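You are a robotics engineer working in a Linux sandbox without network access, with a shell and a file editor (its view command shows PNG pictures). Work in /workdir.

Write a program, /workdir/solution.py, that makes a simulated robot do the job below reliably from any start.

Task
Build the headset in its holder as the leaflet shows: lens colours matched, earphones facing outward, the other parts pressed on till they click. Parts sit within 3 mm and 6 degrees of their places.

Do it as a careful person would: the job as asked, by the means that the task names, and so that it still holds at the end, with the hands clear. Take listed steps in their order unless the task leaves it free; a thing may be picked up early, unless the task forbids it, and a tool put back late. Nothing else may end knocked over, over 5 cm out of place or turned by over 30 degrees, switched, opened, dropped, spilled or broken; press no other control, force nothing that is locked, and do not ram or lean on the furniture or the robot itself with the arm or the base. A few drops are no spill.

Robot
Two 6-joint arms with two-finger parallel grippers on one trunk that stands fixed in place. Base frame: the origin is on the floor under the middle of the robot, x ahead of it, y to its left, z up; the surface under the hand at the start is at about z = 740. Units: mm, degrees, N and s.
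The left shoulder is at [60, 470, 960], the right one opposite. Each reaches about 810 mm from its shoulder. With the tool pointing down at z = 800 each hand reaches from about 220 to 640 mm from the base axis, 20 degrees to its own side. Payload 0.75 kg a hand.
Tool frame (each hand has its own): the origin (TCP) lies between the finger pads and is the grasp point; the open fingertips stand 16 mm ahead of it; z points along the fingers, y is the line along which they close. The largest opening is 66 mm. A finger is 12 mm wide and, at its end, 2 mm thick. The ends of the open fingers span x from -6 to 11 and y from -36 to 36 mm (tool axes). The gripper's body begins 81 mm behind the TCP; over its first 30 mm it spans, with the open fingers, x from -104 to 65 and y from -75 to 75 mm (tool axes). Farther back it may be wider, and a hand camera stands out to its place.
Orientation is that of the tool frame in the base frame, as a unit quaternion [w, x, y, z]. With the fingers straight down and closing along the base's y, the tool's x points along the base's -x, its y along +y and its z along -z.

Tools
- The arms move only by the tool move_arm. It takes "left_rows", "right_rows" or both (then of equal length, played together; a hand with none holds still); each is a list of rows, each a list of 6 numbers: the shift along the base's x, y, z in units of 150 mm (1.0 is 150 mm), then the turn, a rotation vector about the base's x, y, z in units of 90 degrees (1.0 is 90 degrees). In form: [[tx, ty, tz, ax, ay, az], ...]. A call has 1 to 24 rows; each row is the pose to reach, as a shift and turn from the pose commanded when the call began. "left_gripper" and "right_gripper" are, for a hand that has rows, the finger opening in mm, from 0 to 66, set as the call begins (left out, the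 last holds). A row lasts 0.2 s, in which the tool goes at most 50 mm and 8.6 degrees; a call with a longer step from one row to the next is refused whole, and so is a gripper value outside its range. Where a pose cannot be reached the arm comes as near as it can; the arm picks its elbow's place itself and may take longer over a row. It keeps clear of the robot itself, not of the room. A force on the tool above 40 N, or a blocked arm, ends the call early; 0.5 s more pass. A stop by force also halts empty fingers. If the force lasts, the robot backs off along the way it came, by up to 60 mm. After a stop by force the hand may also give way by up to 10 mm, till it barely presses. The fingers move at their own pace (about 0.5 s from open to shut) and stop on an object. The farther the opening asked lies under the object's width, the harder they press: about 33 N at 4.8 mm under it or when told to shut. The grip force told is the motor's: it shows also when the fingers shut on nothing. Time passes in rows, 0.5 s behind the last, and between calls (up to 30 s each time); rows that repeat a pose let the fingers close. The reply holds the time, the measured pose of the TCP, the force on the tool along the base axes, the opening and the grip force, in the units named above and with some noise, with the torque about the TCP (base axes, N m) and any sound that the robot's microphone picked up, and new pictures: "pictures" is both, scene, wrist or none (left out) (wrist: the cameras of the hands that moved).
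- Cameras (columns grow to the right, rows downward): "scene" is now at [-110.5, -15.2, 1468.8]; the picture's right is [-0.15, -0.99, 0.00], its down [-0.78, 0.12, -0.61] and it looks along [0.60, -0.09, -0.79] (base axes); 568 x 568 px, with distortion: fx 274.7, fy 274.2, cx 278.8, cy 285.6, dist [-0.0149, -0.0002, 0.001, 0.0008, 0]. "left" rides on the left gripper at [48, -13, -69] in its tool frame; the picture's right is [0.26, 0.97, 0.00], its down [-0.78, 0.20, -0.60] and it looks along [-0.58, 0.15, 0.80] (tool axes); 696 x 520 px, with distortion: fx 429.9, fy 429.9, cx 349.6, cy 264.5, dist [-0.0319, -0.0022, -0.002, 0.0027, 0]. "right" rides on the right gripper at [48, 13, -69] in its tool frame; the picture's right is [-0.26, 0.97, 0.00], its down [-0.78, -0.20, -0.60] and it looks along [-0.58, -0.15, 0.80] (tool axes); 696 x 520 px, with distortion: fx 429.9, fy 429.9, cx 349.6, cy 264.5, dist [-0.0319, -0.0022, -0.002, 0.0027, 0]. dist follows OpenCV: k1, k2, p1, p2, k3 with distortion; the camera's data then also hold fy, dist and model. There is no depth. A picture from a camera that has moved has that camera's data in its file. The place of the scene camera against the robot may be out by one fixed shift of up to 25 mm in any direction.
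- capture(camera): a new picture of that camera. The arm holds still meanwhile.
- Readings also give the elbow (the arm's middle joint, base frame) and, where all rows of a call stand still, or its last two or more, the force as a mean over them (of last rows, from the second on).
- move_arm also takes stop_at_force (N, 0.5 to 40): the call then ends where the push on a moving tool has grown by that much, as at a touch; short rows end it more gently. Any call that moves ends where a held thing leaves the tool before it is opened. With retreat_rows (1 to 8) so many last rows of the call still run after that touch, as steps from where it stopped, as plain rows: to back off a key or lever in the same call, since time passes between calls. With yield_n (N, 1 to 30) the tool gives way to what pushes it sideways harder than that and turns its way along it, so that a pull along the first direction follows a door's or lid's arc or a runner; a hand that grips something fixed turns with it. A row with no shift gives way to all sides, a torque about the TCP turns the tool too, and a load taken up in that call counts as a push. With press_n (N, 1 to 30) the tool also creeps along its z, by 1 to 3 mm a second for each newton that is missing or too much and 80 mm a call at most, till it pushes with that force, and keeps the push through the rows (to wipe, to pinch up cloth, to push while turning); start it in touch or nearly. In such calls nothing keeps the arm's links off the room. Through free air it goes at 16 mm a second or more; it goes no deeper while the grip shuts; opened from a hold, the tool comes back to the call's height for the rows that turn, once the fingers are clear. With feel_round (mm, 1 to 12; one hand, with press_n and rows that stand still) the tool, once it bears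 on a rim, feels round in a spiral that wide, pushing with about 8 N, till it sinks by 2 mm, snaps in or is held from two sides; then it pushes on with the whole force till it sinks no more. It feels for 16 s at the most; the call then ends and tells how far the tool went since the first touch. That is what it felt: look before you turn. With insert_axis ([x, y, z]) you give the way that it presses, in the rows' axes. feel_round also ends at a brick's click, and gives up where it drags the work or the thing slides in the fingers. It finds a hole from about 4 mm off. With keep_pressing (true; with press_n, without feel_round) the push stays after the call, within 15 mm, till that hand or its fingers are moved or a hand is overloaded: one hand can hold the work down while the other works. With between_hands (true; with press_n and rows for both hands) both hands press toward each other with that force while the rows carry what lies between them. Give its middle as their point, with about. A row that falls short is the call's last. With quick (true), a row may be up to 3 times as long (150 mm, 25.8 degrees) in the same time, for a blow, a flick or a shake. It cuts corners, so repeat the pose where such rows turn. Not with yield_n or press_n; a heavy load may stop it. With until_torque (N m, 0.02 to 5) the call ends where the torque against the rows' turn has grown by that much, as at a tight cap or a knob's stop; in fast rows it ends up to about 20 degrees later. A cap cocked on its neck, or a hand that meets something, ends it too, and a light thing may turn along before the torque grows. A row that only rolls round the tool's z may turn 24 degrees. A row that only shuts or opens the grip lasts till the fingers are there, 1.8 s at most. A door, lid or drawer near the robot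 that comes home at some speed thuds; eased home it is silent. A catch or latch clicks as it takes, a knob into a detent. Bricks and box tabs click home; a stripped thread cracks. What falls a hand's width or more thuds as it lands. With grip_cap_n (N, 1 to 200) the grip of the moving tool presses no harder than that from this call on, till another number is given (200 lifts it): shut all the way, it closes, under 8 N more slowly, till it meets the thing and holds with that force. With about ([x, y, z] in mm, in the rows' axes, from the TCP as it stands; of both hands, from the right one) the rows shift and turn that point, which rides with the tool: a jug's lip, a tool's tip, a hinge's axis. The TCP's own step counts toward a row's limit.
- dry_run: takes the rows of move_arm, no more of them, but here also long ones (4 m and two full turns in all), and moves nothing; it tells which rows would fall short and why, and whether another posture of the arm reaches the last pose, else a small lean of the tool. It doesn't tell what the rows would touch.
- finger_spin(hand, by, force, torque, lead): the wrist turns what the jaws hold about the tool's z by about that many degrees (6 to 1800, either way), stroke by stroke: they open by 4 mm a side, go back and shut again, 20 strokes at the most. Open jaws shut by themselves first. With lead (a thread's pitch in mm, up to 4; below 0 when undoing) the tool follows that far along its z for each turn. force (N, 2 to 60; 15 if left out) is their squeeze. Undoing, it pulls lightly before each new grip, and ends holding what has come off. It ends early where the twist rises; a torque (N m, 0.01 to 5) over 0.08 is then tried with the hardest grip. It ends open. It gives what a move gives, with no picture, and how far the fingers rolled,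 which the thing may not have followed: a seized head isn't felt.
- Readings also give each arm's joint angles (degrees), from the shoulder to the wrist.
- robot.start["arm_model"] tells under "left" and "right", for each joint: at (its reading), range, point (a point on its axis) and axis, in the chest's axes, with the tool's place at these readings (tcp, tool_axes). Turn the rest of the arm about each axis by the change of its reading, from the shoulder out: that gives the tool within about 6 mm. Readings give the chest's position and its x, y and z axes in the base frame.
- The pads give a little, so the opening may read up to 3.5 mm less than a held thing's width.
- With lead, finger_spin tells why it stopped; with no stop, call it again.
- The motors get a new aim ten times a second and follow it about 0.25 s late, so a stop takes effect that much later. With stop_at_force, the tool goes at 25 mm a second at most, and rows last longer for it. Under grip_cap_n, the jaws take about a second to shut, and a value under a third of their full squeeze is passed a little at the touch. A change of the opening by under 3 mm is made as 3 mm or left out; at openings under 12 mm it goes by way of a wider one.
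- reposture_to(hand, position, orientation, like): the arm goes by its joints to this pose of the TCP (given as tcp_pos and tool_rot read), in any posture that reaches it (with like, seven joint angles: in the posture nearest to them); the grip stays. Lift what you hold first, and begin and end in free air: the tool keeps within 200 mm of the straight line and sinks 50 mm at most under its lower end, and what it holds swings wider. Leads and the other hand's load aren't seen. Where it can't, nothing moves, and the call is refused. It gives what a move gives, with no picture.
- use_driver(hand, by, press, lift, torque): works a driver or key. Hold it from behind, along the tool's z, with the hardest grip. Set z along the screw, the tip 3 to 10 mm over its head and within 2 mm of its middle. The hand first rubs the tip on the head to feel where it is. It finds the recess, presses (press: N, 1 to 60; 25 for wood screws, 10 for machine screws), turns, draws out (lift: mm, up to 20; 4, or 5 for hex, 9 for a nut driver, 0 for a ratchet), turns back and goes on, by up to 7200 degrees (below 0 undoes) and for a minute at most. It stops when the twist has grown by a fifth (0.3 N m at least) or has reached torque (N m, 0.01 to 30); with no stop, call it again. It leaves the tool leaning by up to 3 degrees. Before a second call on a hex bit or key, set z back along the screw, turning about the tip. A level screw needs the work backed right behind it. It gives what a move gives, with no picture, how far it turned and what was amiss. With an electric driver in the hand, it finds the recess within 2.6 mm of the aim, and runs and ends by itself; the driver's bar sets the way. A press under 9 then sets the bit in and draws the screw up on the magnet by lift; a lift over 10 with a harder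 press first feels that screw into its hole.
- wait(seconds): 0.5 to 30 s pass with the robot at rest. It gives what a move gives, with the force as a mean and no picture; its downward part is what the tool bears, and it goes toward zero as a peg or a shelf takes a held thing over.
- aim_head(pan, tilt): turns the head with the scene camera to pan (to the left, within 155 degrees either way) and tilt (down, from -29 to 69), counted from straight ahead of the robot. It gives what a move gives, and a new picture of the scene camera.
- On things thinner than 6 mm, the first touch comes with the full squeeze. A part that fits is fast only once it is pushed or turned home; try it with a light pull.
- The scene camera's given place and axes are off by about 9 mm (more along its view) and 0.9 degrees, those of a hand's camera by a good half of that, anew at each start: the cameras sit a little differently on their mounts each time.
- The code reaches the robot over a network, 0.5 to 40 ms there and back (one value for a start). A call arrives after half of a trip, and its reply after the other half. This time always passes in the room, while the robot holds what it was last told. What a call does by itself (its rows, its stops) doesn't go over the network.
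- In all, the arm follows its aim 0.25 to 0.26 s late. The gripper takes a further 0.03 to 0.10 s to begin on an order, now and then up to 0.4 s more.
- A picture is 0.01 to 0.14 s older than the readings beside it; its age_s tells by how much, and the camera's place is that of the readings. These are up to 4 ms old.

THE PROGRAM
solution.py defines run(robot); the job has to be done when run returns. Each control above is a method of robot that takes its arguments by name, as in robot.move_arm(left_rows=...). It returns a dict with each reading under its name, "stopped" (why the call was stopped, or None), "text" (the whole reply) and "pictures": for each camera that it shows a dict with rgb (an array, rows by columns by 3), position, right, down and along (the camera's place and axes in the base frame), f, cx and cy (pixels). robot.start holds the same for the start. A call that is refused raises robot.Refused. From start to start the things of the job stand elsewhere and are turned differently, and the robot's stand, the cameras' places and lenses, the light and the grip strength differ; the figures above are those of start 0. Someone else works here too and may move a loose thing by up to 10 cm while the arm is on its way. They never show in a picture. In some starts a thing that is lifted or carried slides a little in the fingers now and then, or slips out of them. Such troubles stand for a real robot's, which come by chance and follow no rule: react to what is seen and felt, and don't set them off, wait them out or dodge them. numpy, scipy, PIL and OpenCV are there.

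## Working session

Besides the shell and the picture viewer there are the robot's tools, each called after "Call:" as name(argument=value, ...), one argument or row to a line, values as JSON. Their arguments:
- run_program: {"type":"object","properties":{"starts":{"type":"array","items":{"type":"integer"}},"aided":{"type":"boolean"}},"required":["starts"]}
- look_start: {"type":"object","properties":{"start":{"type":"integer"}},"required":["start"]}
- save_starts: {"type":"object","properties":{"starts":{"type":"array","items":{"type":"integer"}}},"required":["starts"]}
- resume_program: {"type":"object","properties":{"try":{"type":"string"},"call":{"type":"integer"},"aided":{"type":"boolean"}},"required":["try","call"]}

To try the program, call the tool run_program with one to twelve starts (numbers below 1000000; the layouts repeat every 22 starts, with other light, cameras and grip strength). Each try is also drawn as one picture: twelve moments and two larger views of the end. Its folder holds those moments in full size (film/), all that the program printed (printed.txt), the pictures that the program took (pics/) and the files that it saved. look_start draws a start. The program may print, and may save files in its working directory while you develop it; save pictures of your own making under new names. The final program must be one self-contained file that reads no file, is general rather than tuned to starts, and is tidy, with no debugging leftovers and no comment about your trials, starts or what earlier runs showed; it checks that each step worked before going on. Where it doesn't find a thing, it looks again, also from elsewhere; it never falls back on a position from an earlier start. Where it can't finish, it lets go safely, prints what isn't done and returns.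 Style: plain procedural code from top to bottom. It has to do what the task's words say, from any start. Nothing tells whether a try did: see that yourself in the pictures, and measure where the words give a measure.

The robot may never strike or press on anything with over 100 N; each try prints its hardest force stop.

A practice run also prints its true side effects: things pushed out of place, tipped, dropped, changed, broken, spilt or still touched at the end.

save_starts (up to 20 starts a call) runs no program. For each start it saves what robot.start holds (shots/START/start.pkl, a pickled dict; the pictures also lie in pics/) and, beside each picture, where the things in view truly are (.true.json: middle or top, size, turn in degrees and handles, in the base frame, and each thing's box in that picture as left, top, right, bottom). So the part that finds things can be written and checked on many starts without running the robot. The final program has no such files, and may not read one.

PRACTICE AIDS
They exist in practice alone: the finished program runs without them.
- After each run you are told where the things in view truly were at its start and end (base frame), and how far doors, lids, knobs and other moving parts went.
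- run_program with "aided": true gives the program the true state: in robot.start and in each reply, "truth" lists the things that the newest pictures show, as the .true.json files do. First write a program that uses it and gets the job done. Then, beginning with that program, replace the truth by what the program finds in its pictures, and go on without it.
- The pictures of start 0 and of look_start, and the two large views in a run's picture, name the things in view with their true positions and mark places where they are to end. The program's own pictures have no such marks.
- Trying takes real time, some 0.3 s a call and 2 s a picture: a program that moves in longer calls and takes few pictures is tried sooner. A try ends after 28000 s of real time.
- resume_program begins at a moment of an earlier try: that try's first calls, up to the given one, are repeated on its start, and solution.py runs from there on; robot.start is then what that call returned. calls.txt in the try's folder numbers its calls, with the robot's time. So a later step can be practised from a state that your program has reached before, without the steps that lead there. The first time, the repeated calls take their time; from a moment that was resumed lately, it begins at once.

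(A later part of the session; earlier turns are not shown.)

View /workdir/v/a.png

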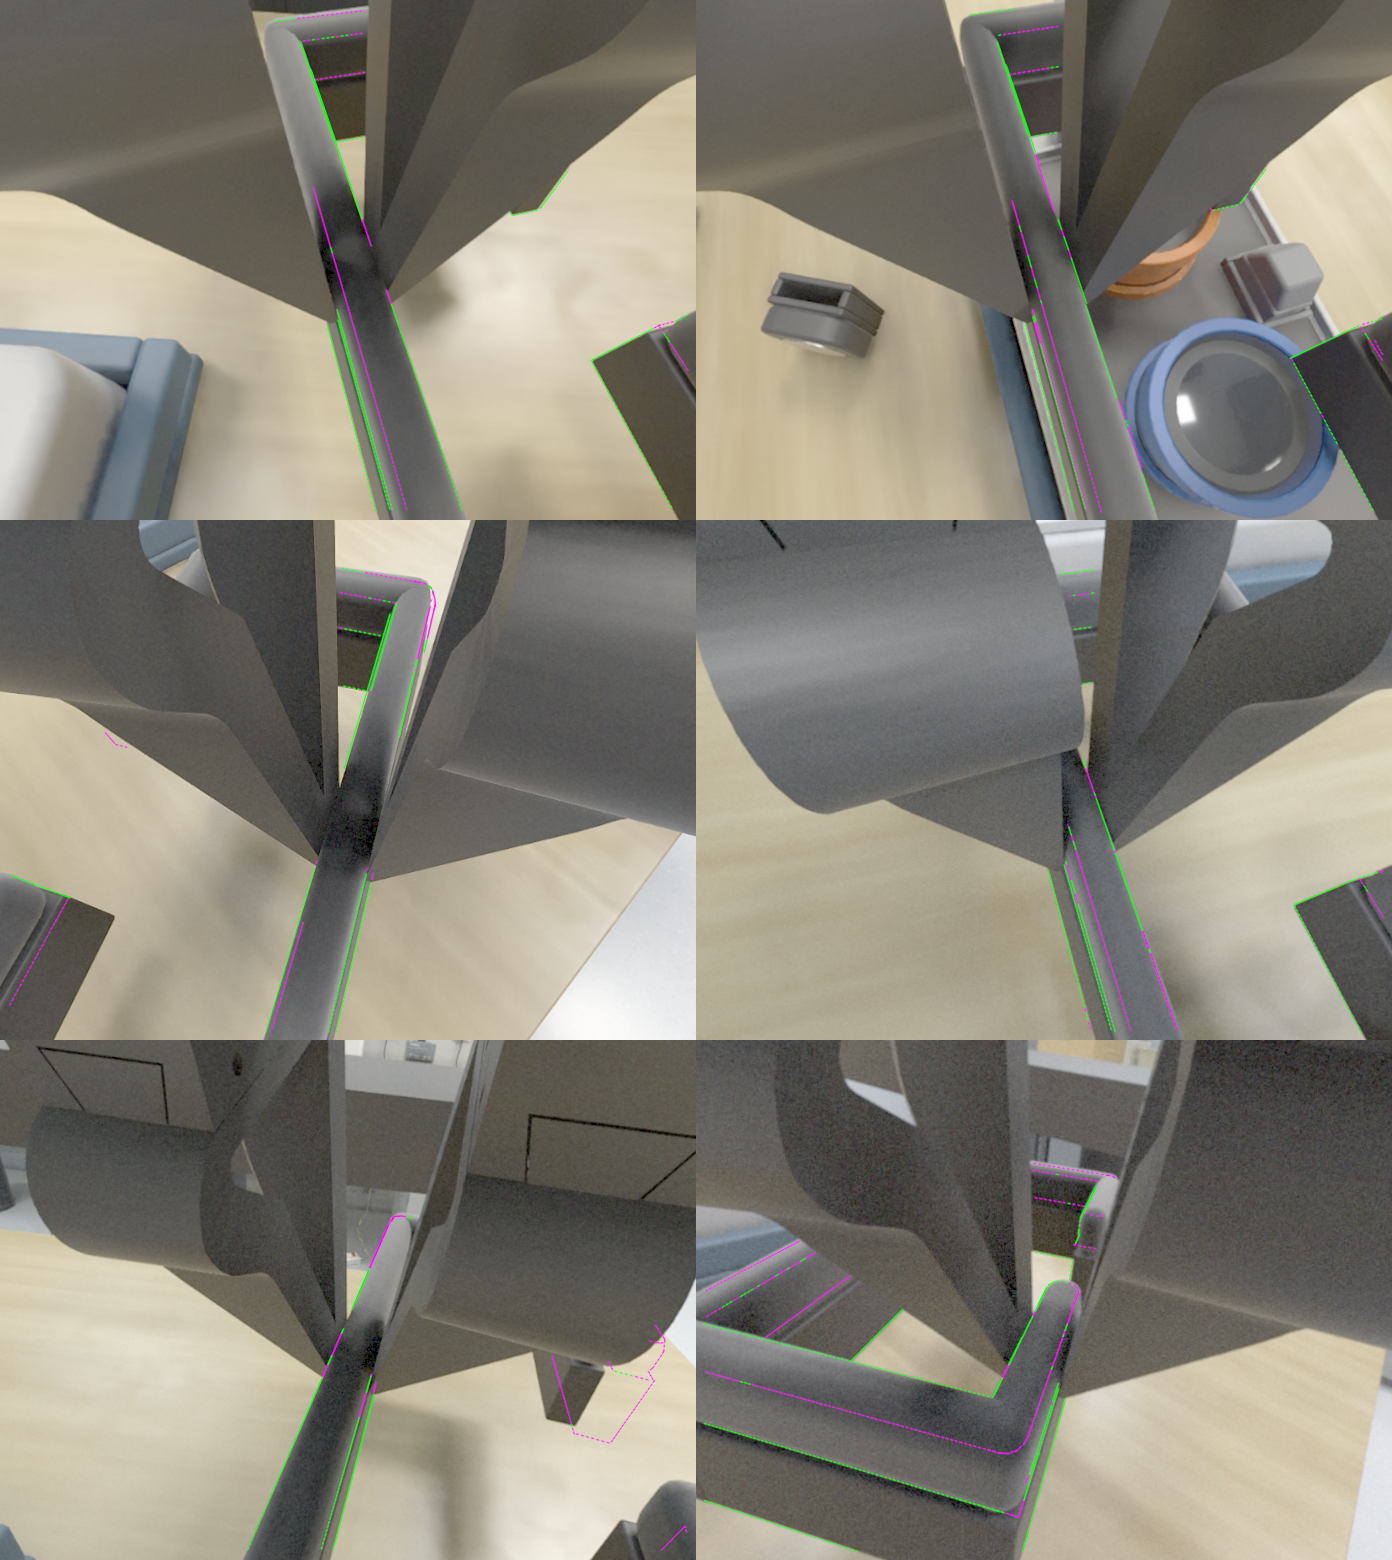

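```bash
cd /workdir && ls && wc -l src/*.py && cat src/1core.py src/2models.py
```

```text
an1.py
an2.py
an3.py
an4.py
an5.py
an6.py
an7.py
arm1.pkl
arm_data.py
arm_fit.py
arm_fit2.py
ba.py
body.pkl
build.py
core.py
crop.py
dbg.py
dev.py
dv.py
e1.py
e2.py
e3.py
e4.py
e5.py
e6.py
finger.pkl
fit_body.py
fit_finger.py
fit_parts.py
hyst.py
lay.py
lib.py
lib0.py
mont.py
ov.py
parts.pkl
pics
plot.py
pm.py
refit.py
rf_c2.py
rf_cushion.py
runs
shots
solution.py
src
start0
stiff.py
t_col.py
t_det.py
t_dry.py
t_f2.py
t_f3.py
t_feat.py
t_find.py
t_hand.py
t_hard.py
t_leaf.py
t_plan.py
t_sum.py
t_yaw.py
v
  257 src/1core.py
  140 src/2models.py
   63 src/3arm.py
  225 src/4belief.py
  158 src/5find.py
  215 src/6plan.py
  138 src/7move.py
  109 src/8work.py
  105 src/9fit.py
 1410 total
import copy
import functools
import itertools

import cv2
import numpy as np
from scipy.spatial import ConvexHull, cKDTree
from scipy.spatial.transform import Rotation

# ---------------------------------------------------------------- poses


def pose(p=(0, 0, 0), rot=None):
    T = np.eye(4)
    T[:3, 3] = p
    if rot is not None:
        T[:3, :3] = rot
    return T


def turn(axis, degrees):
    """A pose that only turns about x, y or z."""
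    i, j = {"x": (1, 2), "y": (2, 0), "z": (0, 1)}[axis]
    c, s = np.cos(np.radians(degrees)), np.sin(np.radians(degrees))
    T = np.eye(4)
    T[i, i], T[i, j], T[j, i], T[j, j] = c, -s, s, c
    return T


def inv(T):
    return pose(-T[:3, :3].T @ T[:3, 3], T[:3, :3].T)


def apply(T, points):
    return np.asarray(points, float) @ T[:3, :3].T + T[:3, 3]


def nudged(T, d):
    """T shifted by d[:3] (mm) and turned about its own origin by the rotation vector d[3:] (degrees)."""
    return pose(T[:3, 3] + d[:3], cv2.Rodrigues(np.radians(np.asarray(d[3:], float)))[0] @ T[:3, :3])


def between(A, B):
    """The nudge that takes pose A to pose B."""
    return np.r_[B[:3, 3] - A[:3, 3], Rotation.from_matrix(B[:3, :3] @ A[:3, :3].T).as_rotvec(degrees=True)]


def norm(v):
    return np.linalg.norm(v, axis=-1)


# ---------------------------------------------------------------- solid models


def box(x0, x1, y0, y1, z0, z1):
    return np.array([(x, y, z) for x in (x0, x1) for y in (y0, y1) for z in (z0, z1)], float)


def slab(half_x, half_y, z0, z1, x=0.0, y=0.0):
    return box(x - half_x, x + half_x, y - half_y, y + half_y, z0, z1)


def drum(*levels, y=0.0, sides=32):
    """Points of a round solid, from (radius, z) levels."""
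    a = np.arange(sides) * 2 * np.pi / sides
    return np.array([(r * np.cos(t), y + r * np.sin(t), z) for r, z in levels for t in a])


def rounded(half_x, half_y, radius, *levels):
    """Points of a slab with round corners, from (inset, z) levels."""
    return np.array([(sx * (half_x - radius + (radius - inset) * np.cos(t)), sy * (half_y - radius + (radius - inset) * np.sin(t)), z)
                     for inset, z in levels for sx in (-1, 1) for sy in (-1, 1) for t in np.radians([0, 22.5, 45, 67.5, 90])])


def hull(points):
    """Planes (outward normal, offset) and edges (two ends, two face normals) of a convex body."""
    h = ConvexHull(points)
    normal = h.equations[:, :3]
    edges = [(*points[np.delete(h.simplices[i], k)], normal[i], normal[j])
             for i in range(len(normal)) for k, j in enumerate(h.neighbors[i]) if j > i and normal[i] @ normal[j] < 0.9999]
    _, first = np.unique(h.equations.round(3) + 0.0, axis=0, return_index=True)
    return h.equations[first], np.array(edges)


def shape(*solids):
    """A model made of (colour, points) or (colour, points, points of a hole through it) convex solids."""
    made, edges = [], []
    for colour, points, *hole in solids:
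        planes, own = hull(points)
        edges.append(own)
        made.append({"colour": np.array(colour, float), "points": points, "planes": planes, "hole": None})
        if hole:
            walls, own = hull(hole[0])
            made[-1]["hole"] = walls[norm(walls[:, None] - planes).min(1) > 0.01]
            edges.append(own)
    return {"solids": made, "edges": np.concatenate(edges), "points": np.vstack([s["points"] for s in made])}


# ---------------------------------------------------------------- pictures


def prepare(picture):
    """A picture freed of distortion, in brightness and two colour-difference channels."""
    K = np.array([[picture["f"], 0, picture["cx"]], [0, picture["fy"], picture["cy"]], [0, 0, 1]])
    height, width = picture["rgb"].shape[:2]
    maps = cv2.initUndistortRectifyMap(K, np.array(picture["dist"], float), None, K, (width, height), cv2.CV_32FC1)
    rgb = cv2.remap(picture["rgb"].astype(np.float32), *maps, cv2.INTER_LINEAR, borderMode=cv2.BORDER_REPLICATE)
    told = pose(picture["position"], Rotation.from_matrix(np.c_[picture["right"], picture["down"], picture["along"]]).as_matrix())
    return {"rgb": rgb, "ycc": cv2.GaussianBlur(rgb @ CHANNELS.T, (0, 0), 0.7), "f": K[[0, 1], [0, 1]], "c": K[:2, 2],
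            "size": np.array([width, height]), "told": told}


CHANNELS = np.array([[0.33, 0.34, 0.33], [0.8, 0, -0.8], [-0.6, 1.2, -0.6]], np.float32)
WOOD = np.array([185.0, 155.0, 95.0])


def project(view, points):
    return points[..., :2] / np.maximum(points[..., 2:], 1e-3) * view["f"] + view["c"]


def rays(view, pixels):
    return np.concatenate([(pixels - view["c"]) / view["f"], np.ones(pixels.shape[:-1] + (1,))], -1)


def sample(image, pixels):
    flat = pixels.reshape(len(pixels), -1, 2).astype(np.float32)
    found = cv2.remap(image, flat, None, cv2.INTER_LINEAR, borderMode=cv2.BORDER_REPLICATE)
    return found.reshape(pixels.shape[:-1] + image.shape[2:])


def crossing(planes, origin, directions):
    """Depths at which rays enter and leave a convex body, and the faces there."""
    along = directions @ planes[:, :3].T
    depth = -(planes[:, :3] @ origin + planes[:, 3]) / np.where(np.abs(along) < 1e-9, 1e-9, along)
    entering, leaving = np.where(along <= -1e-9, depth, -np.inf), np.where(along > -1e-9, depth, np.inf)
    return entering.max(1), leaving.min(1), entering.argmax(1), leaving.argmin(1)


def cast(view, scene, up, pixels):
    """Depth, index in the scene and expected colour at some pixels; the scene lists (model, pose in the camera)."""
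    directions = rays(view, pixels)
    depth, owner, colour = np.full(len(pixels), 1e4), np.full(len(pixels), -1), np.tile(WOOD, (len(pixels), 1))
    for index, (model, T) in enumerate(scene):
        origin, own_up = inv(T)[:3, 3], up @ T[:3, :3]
        near = covered(view, apply(T, model["points"]), pixels, np.arange(len(pixels)))
        for solid in model["solids"] if len(near) else ():
            at = covered(view, apply(T, solid["points"]), pixels, near)
            if not len(at):
                continue
            d = directions[at] @ T[:3, :3]
            enter, leave, face, _ = crossing(solid["planes"], origin, d)
            light = 0.72 + 0.28 * (solid["planes"][face, :3] @ own_up)
            if solid["hole"] is not None:
                hole_in, hole_out, _, face = crossing(solid["hole"], origin, d)
                hollow = (hole_in <= enter) & (enter < hole_out)
                enter = np.where(hollow, hole_out, enter)
                light = np.where(hollow, 0.55 - 0.2 * (solid["hole"][face, :3] @ own_up), light)
            hit = (enter < leave) & (enter > 1) & (enter < depth[at])
            depth[at[hit]], owner[at[hit]], colour[at[hit]] = enter[hit], index, light[hit, None] * solid["colour"]
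    return depth, owner, colour


def covered(view, points, pixels, among):
    """Those of the pixels that lie in the box round the picture of some points."""
    if points[:, 2].max() < 1:
        return among[:0]
    if points[:, 2].min() < 1:
        return among
    corners, p = project(view, points), pixels[among]
    low, high = corners.min(0), corners.max(0)
    return among[(p[:, 0] >= low[0]) & (p[:, 0] <= high[0]) & (p[:, 1] >= low[1]) & (p[:, 1] <= high[1])]


def outline(view, scene, up, wanted, spacing=7.0):
    """Points on the visible edges of the wanted scene members, each with the colour steps expected across it."""
    found = []
    for index in wanted:
        model, T = scene[index]
        a, b, n1, n2 = model["edges"].transpose(1, 0, 2)
        sight = a - inv(T)[:3, 3]
        shown = ((n1 * n2).sum(1) < 0.75) | ((n1 * sight).sum(1) * (n2 * sight).sum(1) < 0)
        a, b = a[shown], b[shown]
        distance = np.maximum(np.minimum(apply(T, a)[:, 2], apply(T, b)[:, 2]), 50)
        ends = np.cumsum(norm(b - a) * view["f"][0] / distance / spacing)
        marks = np.arange(0.5, ends[-1])
        edge = np.searchsorted(ends, marks)
        starts = np.r_[0, ends[:-1]]
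        points = a[edge] + (b - a)[edge] * ((marks - starts[edge]) / (ends - starts)[edge])[:, None]
        seen = apply(T, points)
        pixels = project(view, seen)
        step = project(view, seen + ((b - a) / norm(b - a)[:, None])[edge] @ T[:3, :3].T * 0.1) - pixels
        good = (seen[:, 2] > 15) & (pixels > 8).all(1) & (pixels < view["size"] - 9).all(1) & (norm(step) * seen[:, 2] > 0.03 * view["f"][0])
        normal = step[:, ::-1] * [1, -1] / (norm(step)[:, None] + 1e-9)
        found.append(np.c_[np.full(len(points), index), points, pixels, normal, seen[:, 2]][good])
    found = np.vstack(found)
    found = found[cast(view, scene, up, found[:, 4:6])[0] > found[:, 8] - 0.7]
    across = found[:, None, 4:6] + found[:, None, 6:8] * np.arange(-4.5, 5)[:, None]
    depth, owner, colour = cast(view, scene, up, across.reshape(-1, 2))
    steps = np.diff(colour.reshape(-1, 10, 3) @ CHANNELS.T, axis=1)
    hidden = ((owner.reshape(-1, 10) != found[:, :1]) & (depth.reshape(-1, 10) < found[:, 8:] - 3)).any(1)
    keep = (norm(steps[:, 4]) > 7) & (norm(steps[:, 4]) > 0.3 * norm(steps).max(1)) & ~hidden
    found, steps = found[keep], steps[keep]
    blur = np.exp(-0.5 * ((np.arange(9)[:, None] - np.arange(9)) / 1.15) ** 2) / 2.88
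    return {"owner": found[:, 0].astype(int), "points": found[:, 1:4], "pixels": found[:, 4:6], "normal": found[:, 6:8],
            "steps": np.einsum("jk,nkc->njc", blur, steps) * PROFILE[:, None]}


PROFILE = np.exp(-0.5 * (np.arange(-4, 5) / 3.0) ** 2)


def edge_matches(view, edges, reach):
    """For each outline point the three best shifts along its normal (pixels), and how alike the picture is there."""
    tangent = edges["normal"][:, ::-1] * [1, -1]
    line = edges["pixels"][:, None] + edges["normal"][:, None] * np.arange(-reach - 5.5, reach + 6)[:, None]
    colour = sum(sample(view["ycc"], line + tangent[:, None] * k) for k in (-2, 0, 2)) / 3
    windows = np.lib.stride_tricks.sliding_window_view(np.diff(colour, axis=1), 9, axis=1) * PROFILE
    expected = np.sqrt((edges["steps"] ** 2).sum((1, 2)))[:, None]
    response = np.einsum("nsck,nkc->ns", windows, edges["steps"]) / expected
    alike = response / np.sqrt((windows ** 2).sum((2, 3)) + (0.2 * expected) ** 2 + 2)
    left, middle, right = response[:, :-2], response[:, 1:-1], response[:, 2:]
    peak = np.where((middle > left) & (middle >= right), np.maximum(alike[:, 1:-1], 0), 0)
    shift = np.arange(-reach, reach + 1) + np.clip(0.5 * (right - left) / np.maximum(2 * middle - left - right, 1e-6), -1, 1)
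    best = np.argsort(-peak, axis=1)[:, :3]
    return np.take_along_axis(shift, best, 1), np.take_along_axis(peak, best, 1)


def pull(shifts, alike, predicted, spread):
    """The shift that each point asks for, given the predicted one, and the trust in it."""
    weight = alike ** 3 * np.exp(-0.5 * ((shifts - predicted[:, None]) / spread) ** 2)
    total = weight.sum(1)
    return (weight * shifts).sum(1) / (total + 1e-9), total / (total + 0.12)


def pixel_slopes(view, T, points, normal):
    """Change of each point's place along its normal (pixels) with a nudge of its model's pose in the camera."""
    seen = apply(T, points)
    g = normal * view["f"] / seen[:, 2:]
    g = np.c_[g, -(g * seen[:, :2]).sum(1) / seen[:, 2]]
    return np.c_[g, np.radians(np.cross(seen - T[:3, 3], g))]


def best_shift(view, edges, reach, stride=2):
    """The shift of a whole outline (pixels) at which the picture is most like it, and how alike."""
    if stride not in view:
        smooth = cv2.GaussianBlur(view["ycc"], (0, 0), 0.8 * stride)[::stride, ::stride]
        slope = np.concatenate([np.gradient(smooth, axis=1), np.gradient(smooth, axis=0)], 2)
        view[stride] = slope / np.sqrt((slope ** 2).sum(2, keepdims=True) + 6.0 ** 2)
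    n = int(reach / stride)
    step = edges["steps"][:, 2:7].sum(1)
    step /= np.sqrt((step ** 2).sum(1, keepdims=True) + 12.0 ** 2)
    wanted = np.c_[step * edges["normal"][:, :1], step * edges["normal"][:, 1:]].astype(np.float32)
    corner = np.round(edges["pixels"] / stride).astype(int)
    low, high = corner.min(0), corner.max(0) + 1
    field = np.pad(view[stride], ((n, n + 1), (n, n + 1), (0, 0)))[low[1]:high[1] + 2 * n, low[0]:high[0] + 2 * n]
    score = sum(field[y:y + 2 * n + 1, x:x + 2 * n + 1] @ w for (x, y), w in zip(corner - low, wanted)) / norm(wanted).sum()
    y, x = np.unravel_index(score.argmax(), score.shape)
    return np.array([x - n, y - n], float) * stride, score[y, x]
# ---------------------------------------------------------------- the things (mm, origin under the middle)

TABLE = 740.0
WHITE, GREY, DARK, BLACK = (205, 203, 197), (112, 110, 110), (50, 48, 47), (36, 34, 33)
BLUE, ORANGE, TEAL, FINGER_BLACK = (45, 75, 135), (205, 95, 22), (55, 85, 110), (11, 11, 11)
X, Y, Z = np.eye(3)


def body_model():
    solids = [(WHITE, rounded(51, 98.1, 12, (0, 8), (0, 43.6), (0.45, 44.65), (1.5, 45.1))),
              (DARK, rounded(45.1, 73, 6.3, (0, 44), (0, 47.6))),
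              (WHITE, slab(48.6, 77.2, 45.1, 52.3), slab(46.5, 74.5, 45.1, 52.3)),
              ((80, 80, 82), slab(9.1, 13.15, 47.6, 53.3, x=-34), slab(7.5, 11.5, 47.6, 53.3, x=-34))]
    for side, colour in ((1, BLUE), (-1, ORANGE)):
        solids.append((colour, *(drum((r, 47.6), (r, 54.35), y=32 * side) + 3 * X for r in (23.9, 21.5))))
        solids.append((WHITE, slab(15.25, 6.3, 45.1, 65.1, y=87.1 * side), slab(12.5, 3.5, 45.1, 65.1, y=87.1 * side)))
    return shape(*solids)


def holder_model():
    slots = [(TEAL, slab(7.9, 16.7, 3.3, 20.9, x, -178), slab(3.5, 12.5, 3.3, 20.9, x, -178)) for x in (-80, -20)]
    return shape((TEAL, slab(62, 109, 0, 22.2), slab(51.8, 99.1, 0, 22.2)), (TEAL, slab(62.85, 109.9, 0, 7.1)),
                 (TEAL, slab(50, 22, 0, 3.3, -50, -178)), *slots)


def barrel_model(colour):
    return shape((BLACK, drum((20.9, 0), (20.9, 20))), (colour, drum((21, 7.8), (21, 17.2))),
                 (DARK, drum((18.15, 20), (18.15, 25.3))), ((32, 37, 50), drum((14.6, 24.3), (14.6, 25.4))))


def ring_model(colour):
    return shape((colour, drum((23.07, 0), (23.07, 10.1)), drum((19.3, 0), (19.3, 10.1))))


def cushion_model():
    walls = [(-74, 74, 34, 46), (-74, -62, -46, 46), (62, 74, -46, 46), (-74, -22.75, -46, -34), (22.75, 74, -46, -34)]
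    return shape(*[(DARK, np.vstack([box(a, b, c, d, 0, 33.1), box(a + 4, b - 4, c + 4, d - 4, 33.1, 37)])) for a, b, c, d in walls])


def band_model():
    def arc(wide, high, half, angles):
        return np.array([(wide * np.cos(t), y, 19.8 + high * np.sin(t)) for t in np.radians(angles) for y in (-half, half)])

    whole, pad = np.linspace(0, 180, 25), np.linspace(30.5, 149.5, 9)
    return shape(*[(WHITE, slab(6.3, 15.1, 0, 20.7, x), slab(3.5, 12.5, 0, 16, x)) for x in (-87.1, 87.1)],
                 (WHITE, arc(92, 46.1, 14.75, whole), arc(84.3, 39, 14.75, whole)),
                 *[((58, 56, 56), np.vstack([arc(84.3, 39, 19.2, pad[k:k + 2]), arc(76.2, 29.7, 19.2, pad[k:k + 2])])) for k in range(8)],
                 (WHITE, rounded(39, 22.5, 2.5, (2, 58), (0, 60), (0, 75.8), (2, 77.8))), (GREY, drum((4.9, 77.8), (4.9, 85.8), sides=12)))


def finger_solids():
    wedge = np.array([(x, y, 15.4) for x in (-0.46, 9.53) for y in (-0.34, 0.93)] + [(x, y, -38.8) for x in (-19.6, 20.6) for y in (4.8, 24)])
    knuckle = [(18.8 + 9.4 * np.cos(t), -49.4 + 9.4 * np.sin(t)) for t in np.radians(np.arange(-30, 130, 15))]
    return wedge, np.array([(x, 1.13 - 0.0954 * z + y, z) for x, z in knuckle + [(-15.8, -28), (-24, -50), (-18, -70), (8.3, -70)] for y in (0, 18.65)])


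BODY, HOLDER = body_model(), holder_model()
LEAFLET_LEAN = turn("y", 30)
LEAFLET = shape(((215, 212, 196), apply(LEAFLET_LEAN, box(0, 4, -210, 210, 2, 306))))
NOSE = shape((GREY, slab(10.85, 6.6, 0, 11.2)), (GREY, np.vstack([slab(10.85, 6.6, 11.2, 11.3), slab(5.55, 6.15, 23.4, 23.5)])))
STRAP = shape(((190, 187, 182), slab(2.75, 11.65, 0, 127.4)), (GREY, slab(5.8, 14.85, 46, 48.85)))
EARPHONE = shape((BLACK, slab(6.15, 15.05, 0, 35.5), slab(3.6, 12.6, 0, 35.5)),
                 (BLACK, rounded(18, 16.9, 9.35, (0, 6.15), (0, 15.5), (2, 17.5))[:, ::-1] + 17.9 * Z))
DIAL = shape((GREY, drum((16.95, 0), (16.95, 12.5), (16.2, 13.25))))
FINGER = finger_solids()
PALM = shape((FINGER_BLACK, box(-22, 28, -75, 75, -111, -72)), (FINGER_BLACK, box(28, 65, -32, 32, -111, -58)),
             (FINGER_BLACK, box(-104, -22, -23, 23, -135, -92)), (FINGER_BLACK, box(-30, 30, -30, 30, -225, -111)))
FOREARM_MODEL = shape((FINGER_BLACK, box(-30, 30, -35, 35, -300, 25)))
PAD = np.array([4.5, 0, 12.4])


def grasps(*pinches):
    """Tool poses in a part's frame, with widths and costs, from (point, closing axis, width, cost) pinches."""
    poses, rest = [], []
    for point, axis, width, cost in pinches:
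        first = np.cross(axis, X if abs(axis[2]) > 0.9 else Z)
        for y in (axis, -axis):
            for angle in np.arange(0, 360, 7.5):
                poses.append(pose(point, np.c_[np.cross(y, first), y, first]) @ turn("y", angle) @ pose(-PAD))
                rest.append((width, cost))
    return np.array(poses), *np.array(rest).T


def round_grasps(width, *heights):
    return grasps(*[(z * Z, turn("z", a)[:3, 0], width, cost) for z, cost in heights for a in range(0, 180, 15)])


def part(model, goal, turns, held_by, depth, mouth, rests, press):
    """goal: its pose on the body; turns: in how many turns it fits there; depth: how far it goes in;
    mouth: the half sizes of its joint along the body's x and y, below zero where it goes over a peg;
    rests: the ways it can lie on the table, the usual one first, each with the risk of setting it down so; press: where to push it home."""
    flat = [(turn("z", 360 * k / turns) @ held_by[0]).reshape(-1, 16) for k in range(turns)]
    return {"model": model, "goal": goal, "round": turns > 2, "twins": cKDTree(flat[0]).query(flat)[1],
            "grasps": held_by[0], "widths": held_by[1], "costs": held_by[2], "depth": depth,
            "mouth": np.array(mouth, float), "press": np.array(press, float),
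            "rests": [(pose(-apply(rest, model["points"])[:, 2].min() * Z) @ rest, risk) for rest, risk in rests]}


def parts_list():
    """The parts in the leaflet's order."""
    upright, on_side, upside_down, quarter, never = np.eye(4), turn("x", 90), turn("x", 180), turn("z", 90), np.inf
    parts = {"nose guard": part(
        NOSE, pose([-34, 0, 48]) @ quarter, 2,
        grasps((13 * Z, Y, 14, 0), *[((0, y, z), X, 22, 0.5) for y in (-1.5, 1.5) for z in (8, 12)],
               *[((0, y, 12), Z, 24, 1.5) for y in (-1.5, 1.5)]),
        6, (7, 11), [(on_side, 2), (upright, 2), (turn("y", 90), never), (turn("y", 113), never)], [(0, 0, 24)])}
    colours = (("blue", BLUE, 32), ("orange", ORANGE, -32))
    for name, colour, y in colours:
        parts[f"{name} lens barrel"] = part(barrel_model(colour), pose([3, y, 48]), 24, round_grasps(42, (15, 0)),
                                            7, (21, 21), [(upright, 2), (on_side, 8), (upside_down, never)], [(0, 0, 26)])
    for name, colour, y in colours:
        parts[f"{name} lens ring"] = part(ring_model(colour), pose([3, y, 68]), 24, round_grasps(46, (5.5, 0), (7.5, 0.2)),
                                          6, (-18.5, -18.5), [(upright, 2)], [(0, 0, 11)])
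    parts["face cushion"] = part(
        cushion_model(), pose([0, 0, 48]) @ turn("z", -90), 1,
        grasps(*[((x, 40, 24), Y, 12, abs(x) / 60) for x in (-30, 0, 30)], *[((x, y, 24), X, 12, 1) for x in (-68, 68) for y in (-12, 12)],
               *[((x, -40, 24), Y, 12, 1.5) for x in (-40, 40)]),
        5, (46, 74), [(upright, 2), (upside_down, never)], [(0, 40, 38), (-68, -10, 38), (68, -10, 38)])
    sides = (("left", 1), ("right", -1))
    for name, side in sides:
        parts[f"{name} strap arm"] = part(
            STRAP, pose([0, 87 * side, 48]) @ quarter, 2,
            grasps(*[(z * Z, axis, width, z / 150 + cost) for z in (70, 90, 112) for axis, width, cost in ((X, 6, 0), (Y, 24, 0.3))]),
            18, (12, 3), [(turn("y", 92.2), 3), (turn("y", 86.3), never)], [(0, 0, 128)])
    for name, side in sides:
        parts[f"{name} earphone"] = part(
            EARPHONE, pose([0, 87 * side, 97.5]) @ turn("z", 90 * side), 1,
            grasps(((6, 0, 20), X, 24, 0), ((10, 0, 20), Y, 34, 0.3)),
            78.5, (-12, -3), [(upright, 2), (turn("y", 90), 4), (turn("y", -90), 4), (on_side, 4), (turn("x", -90), 4)], [])
    parts["head band"] = part(
        band_model(), pose([0, 0, 160]) @ quarter, 2,
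        grasps(*[((0, y, 63.5), Z, 28.5, 0) for y in (-12, 12)], (66 * Z, Y, 45, 0),
               *[((x, y, 12), X, 12.6, 2) for x in (-87, 87) for y in (-3, 3)]),
        16, (-12, -90), [(turn("x", 83), 2), (upright, 2)], [(-20, 0, 78), (20, 0, 78)])
    parts["strap dial"] = part(DIAL, pose([0, 0, 238]), 24, round_grasps(34, (6.5, 0), (8.5, 0.2)), 8, (-5, -5), [(upright, 2)], [(0, 0, 14)])
    return parts


PARTS = parts_list()
MODELS = {"body": BODY, "holder": HOLDER, "leaflet": LEAFLET, **{name: p["model"] for name, p in PARTS.items()}}
```

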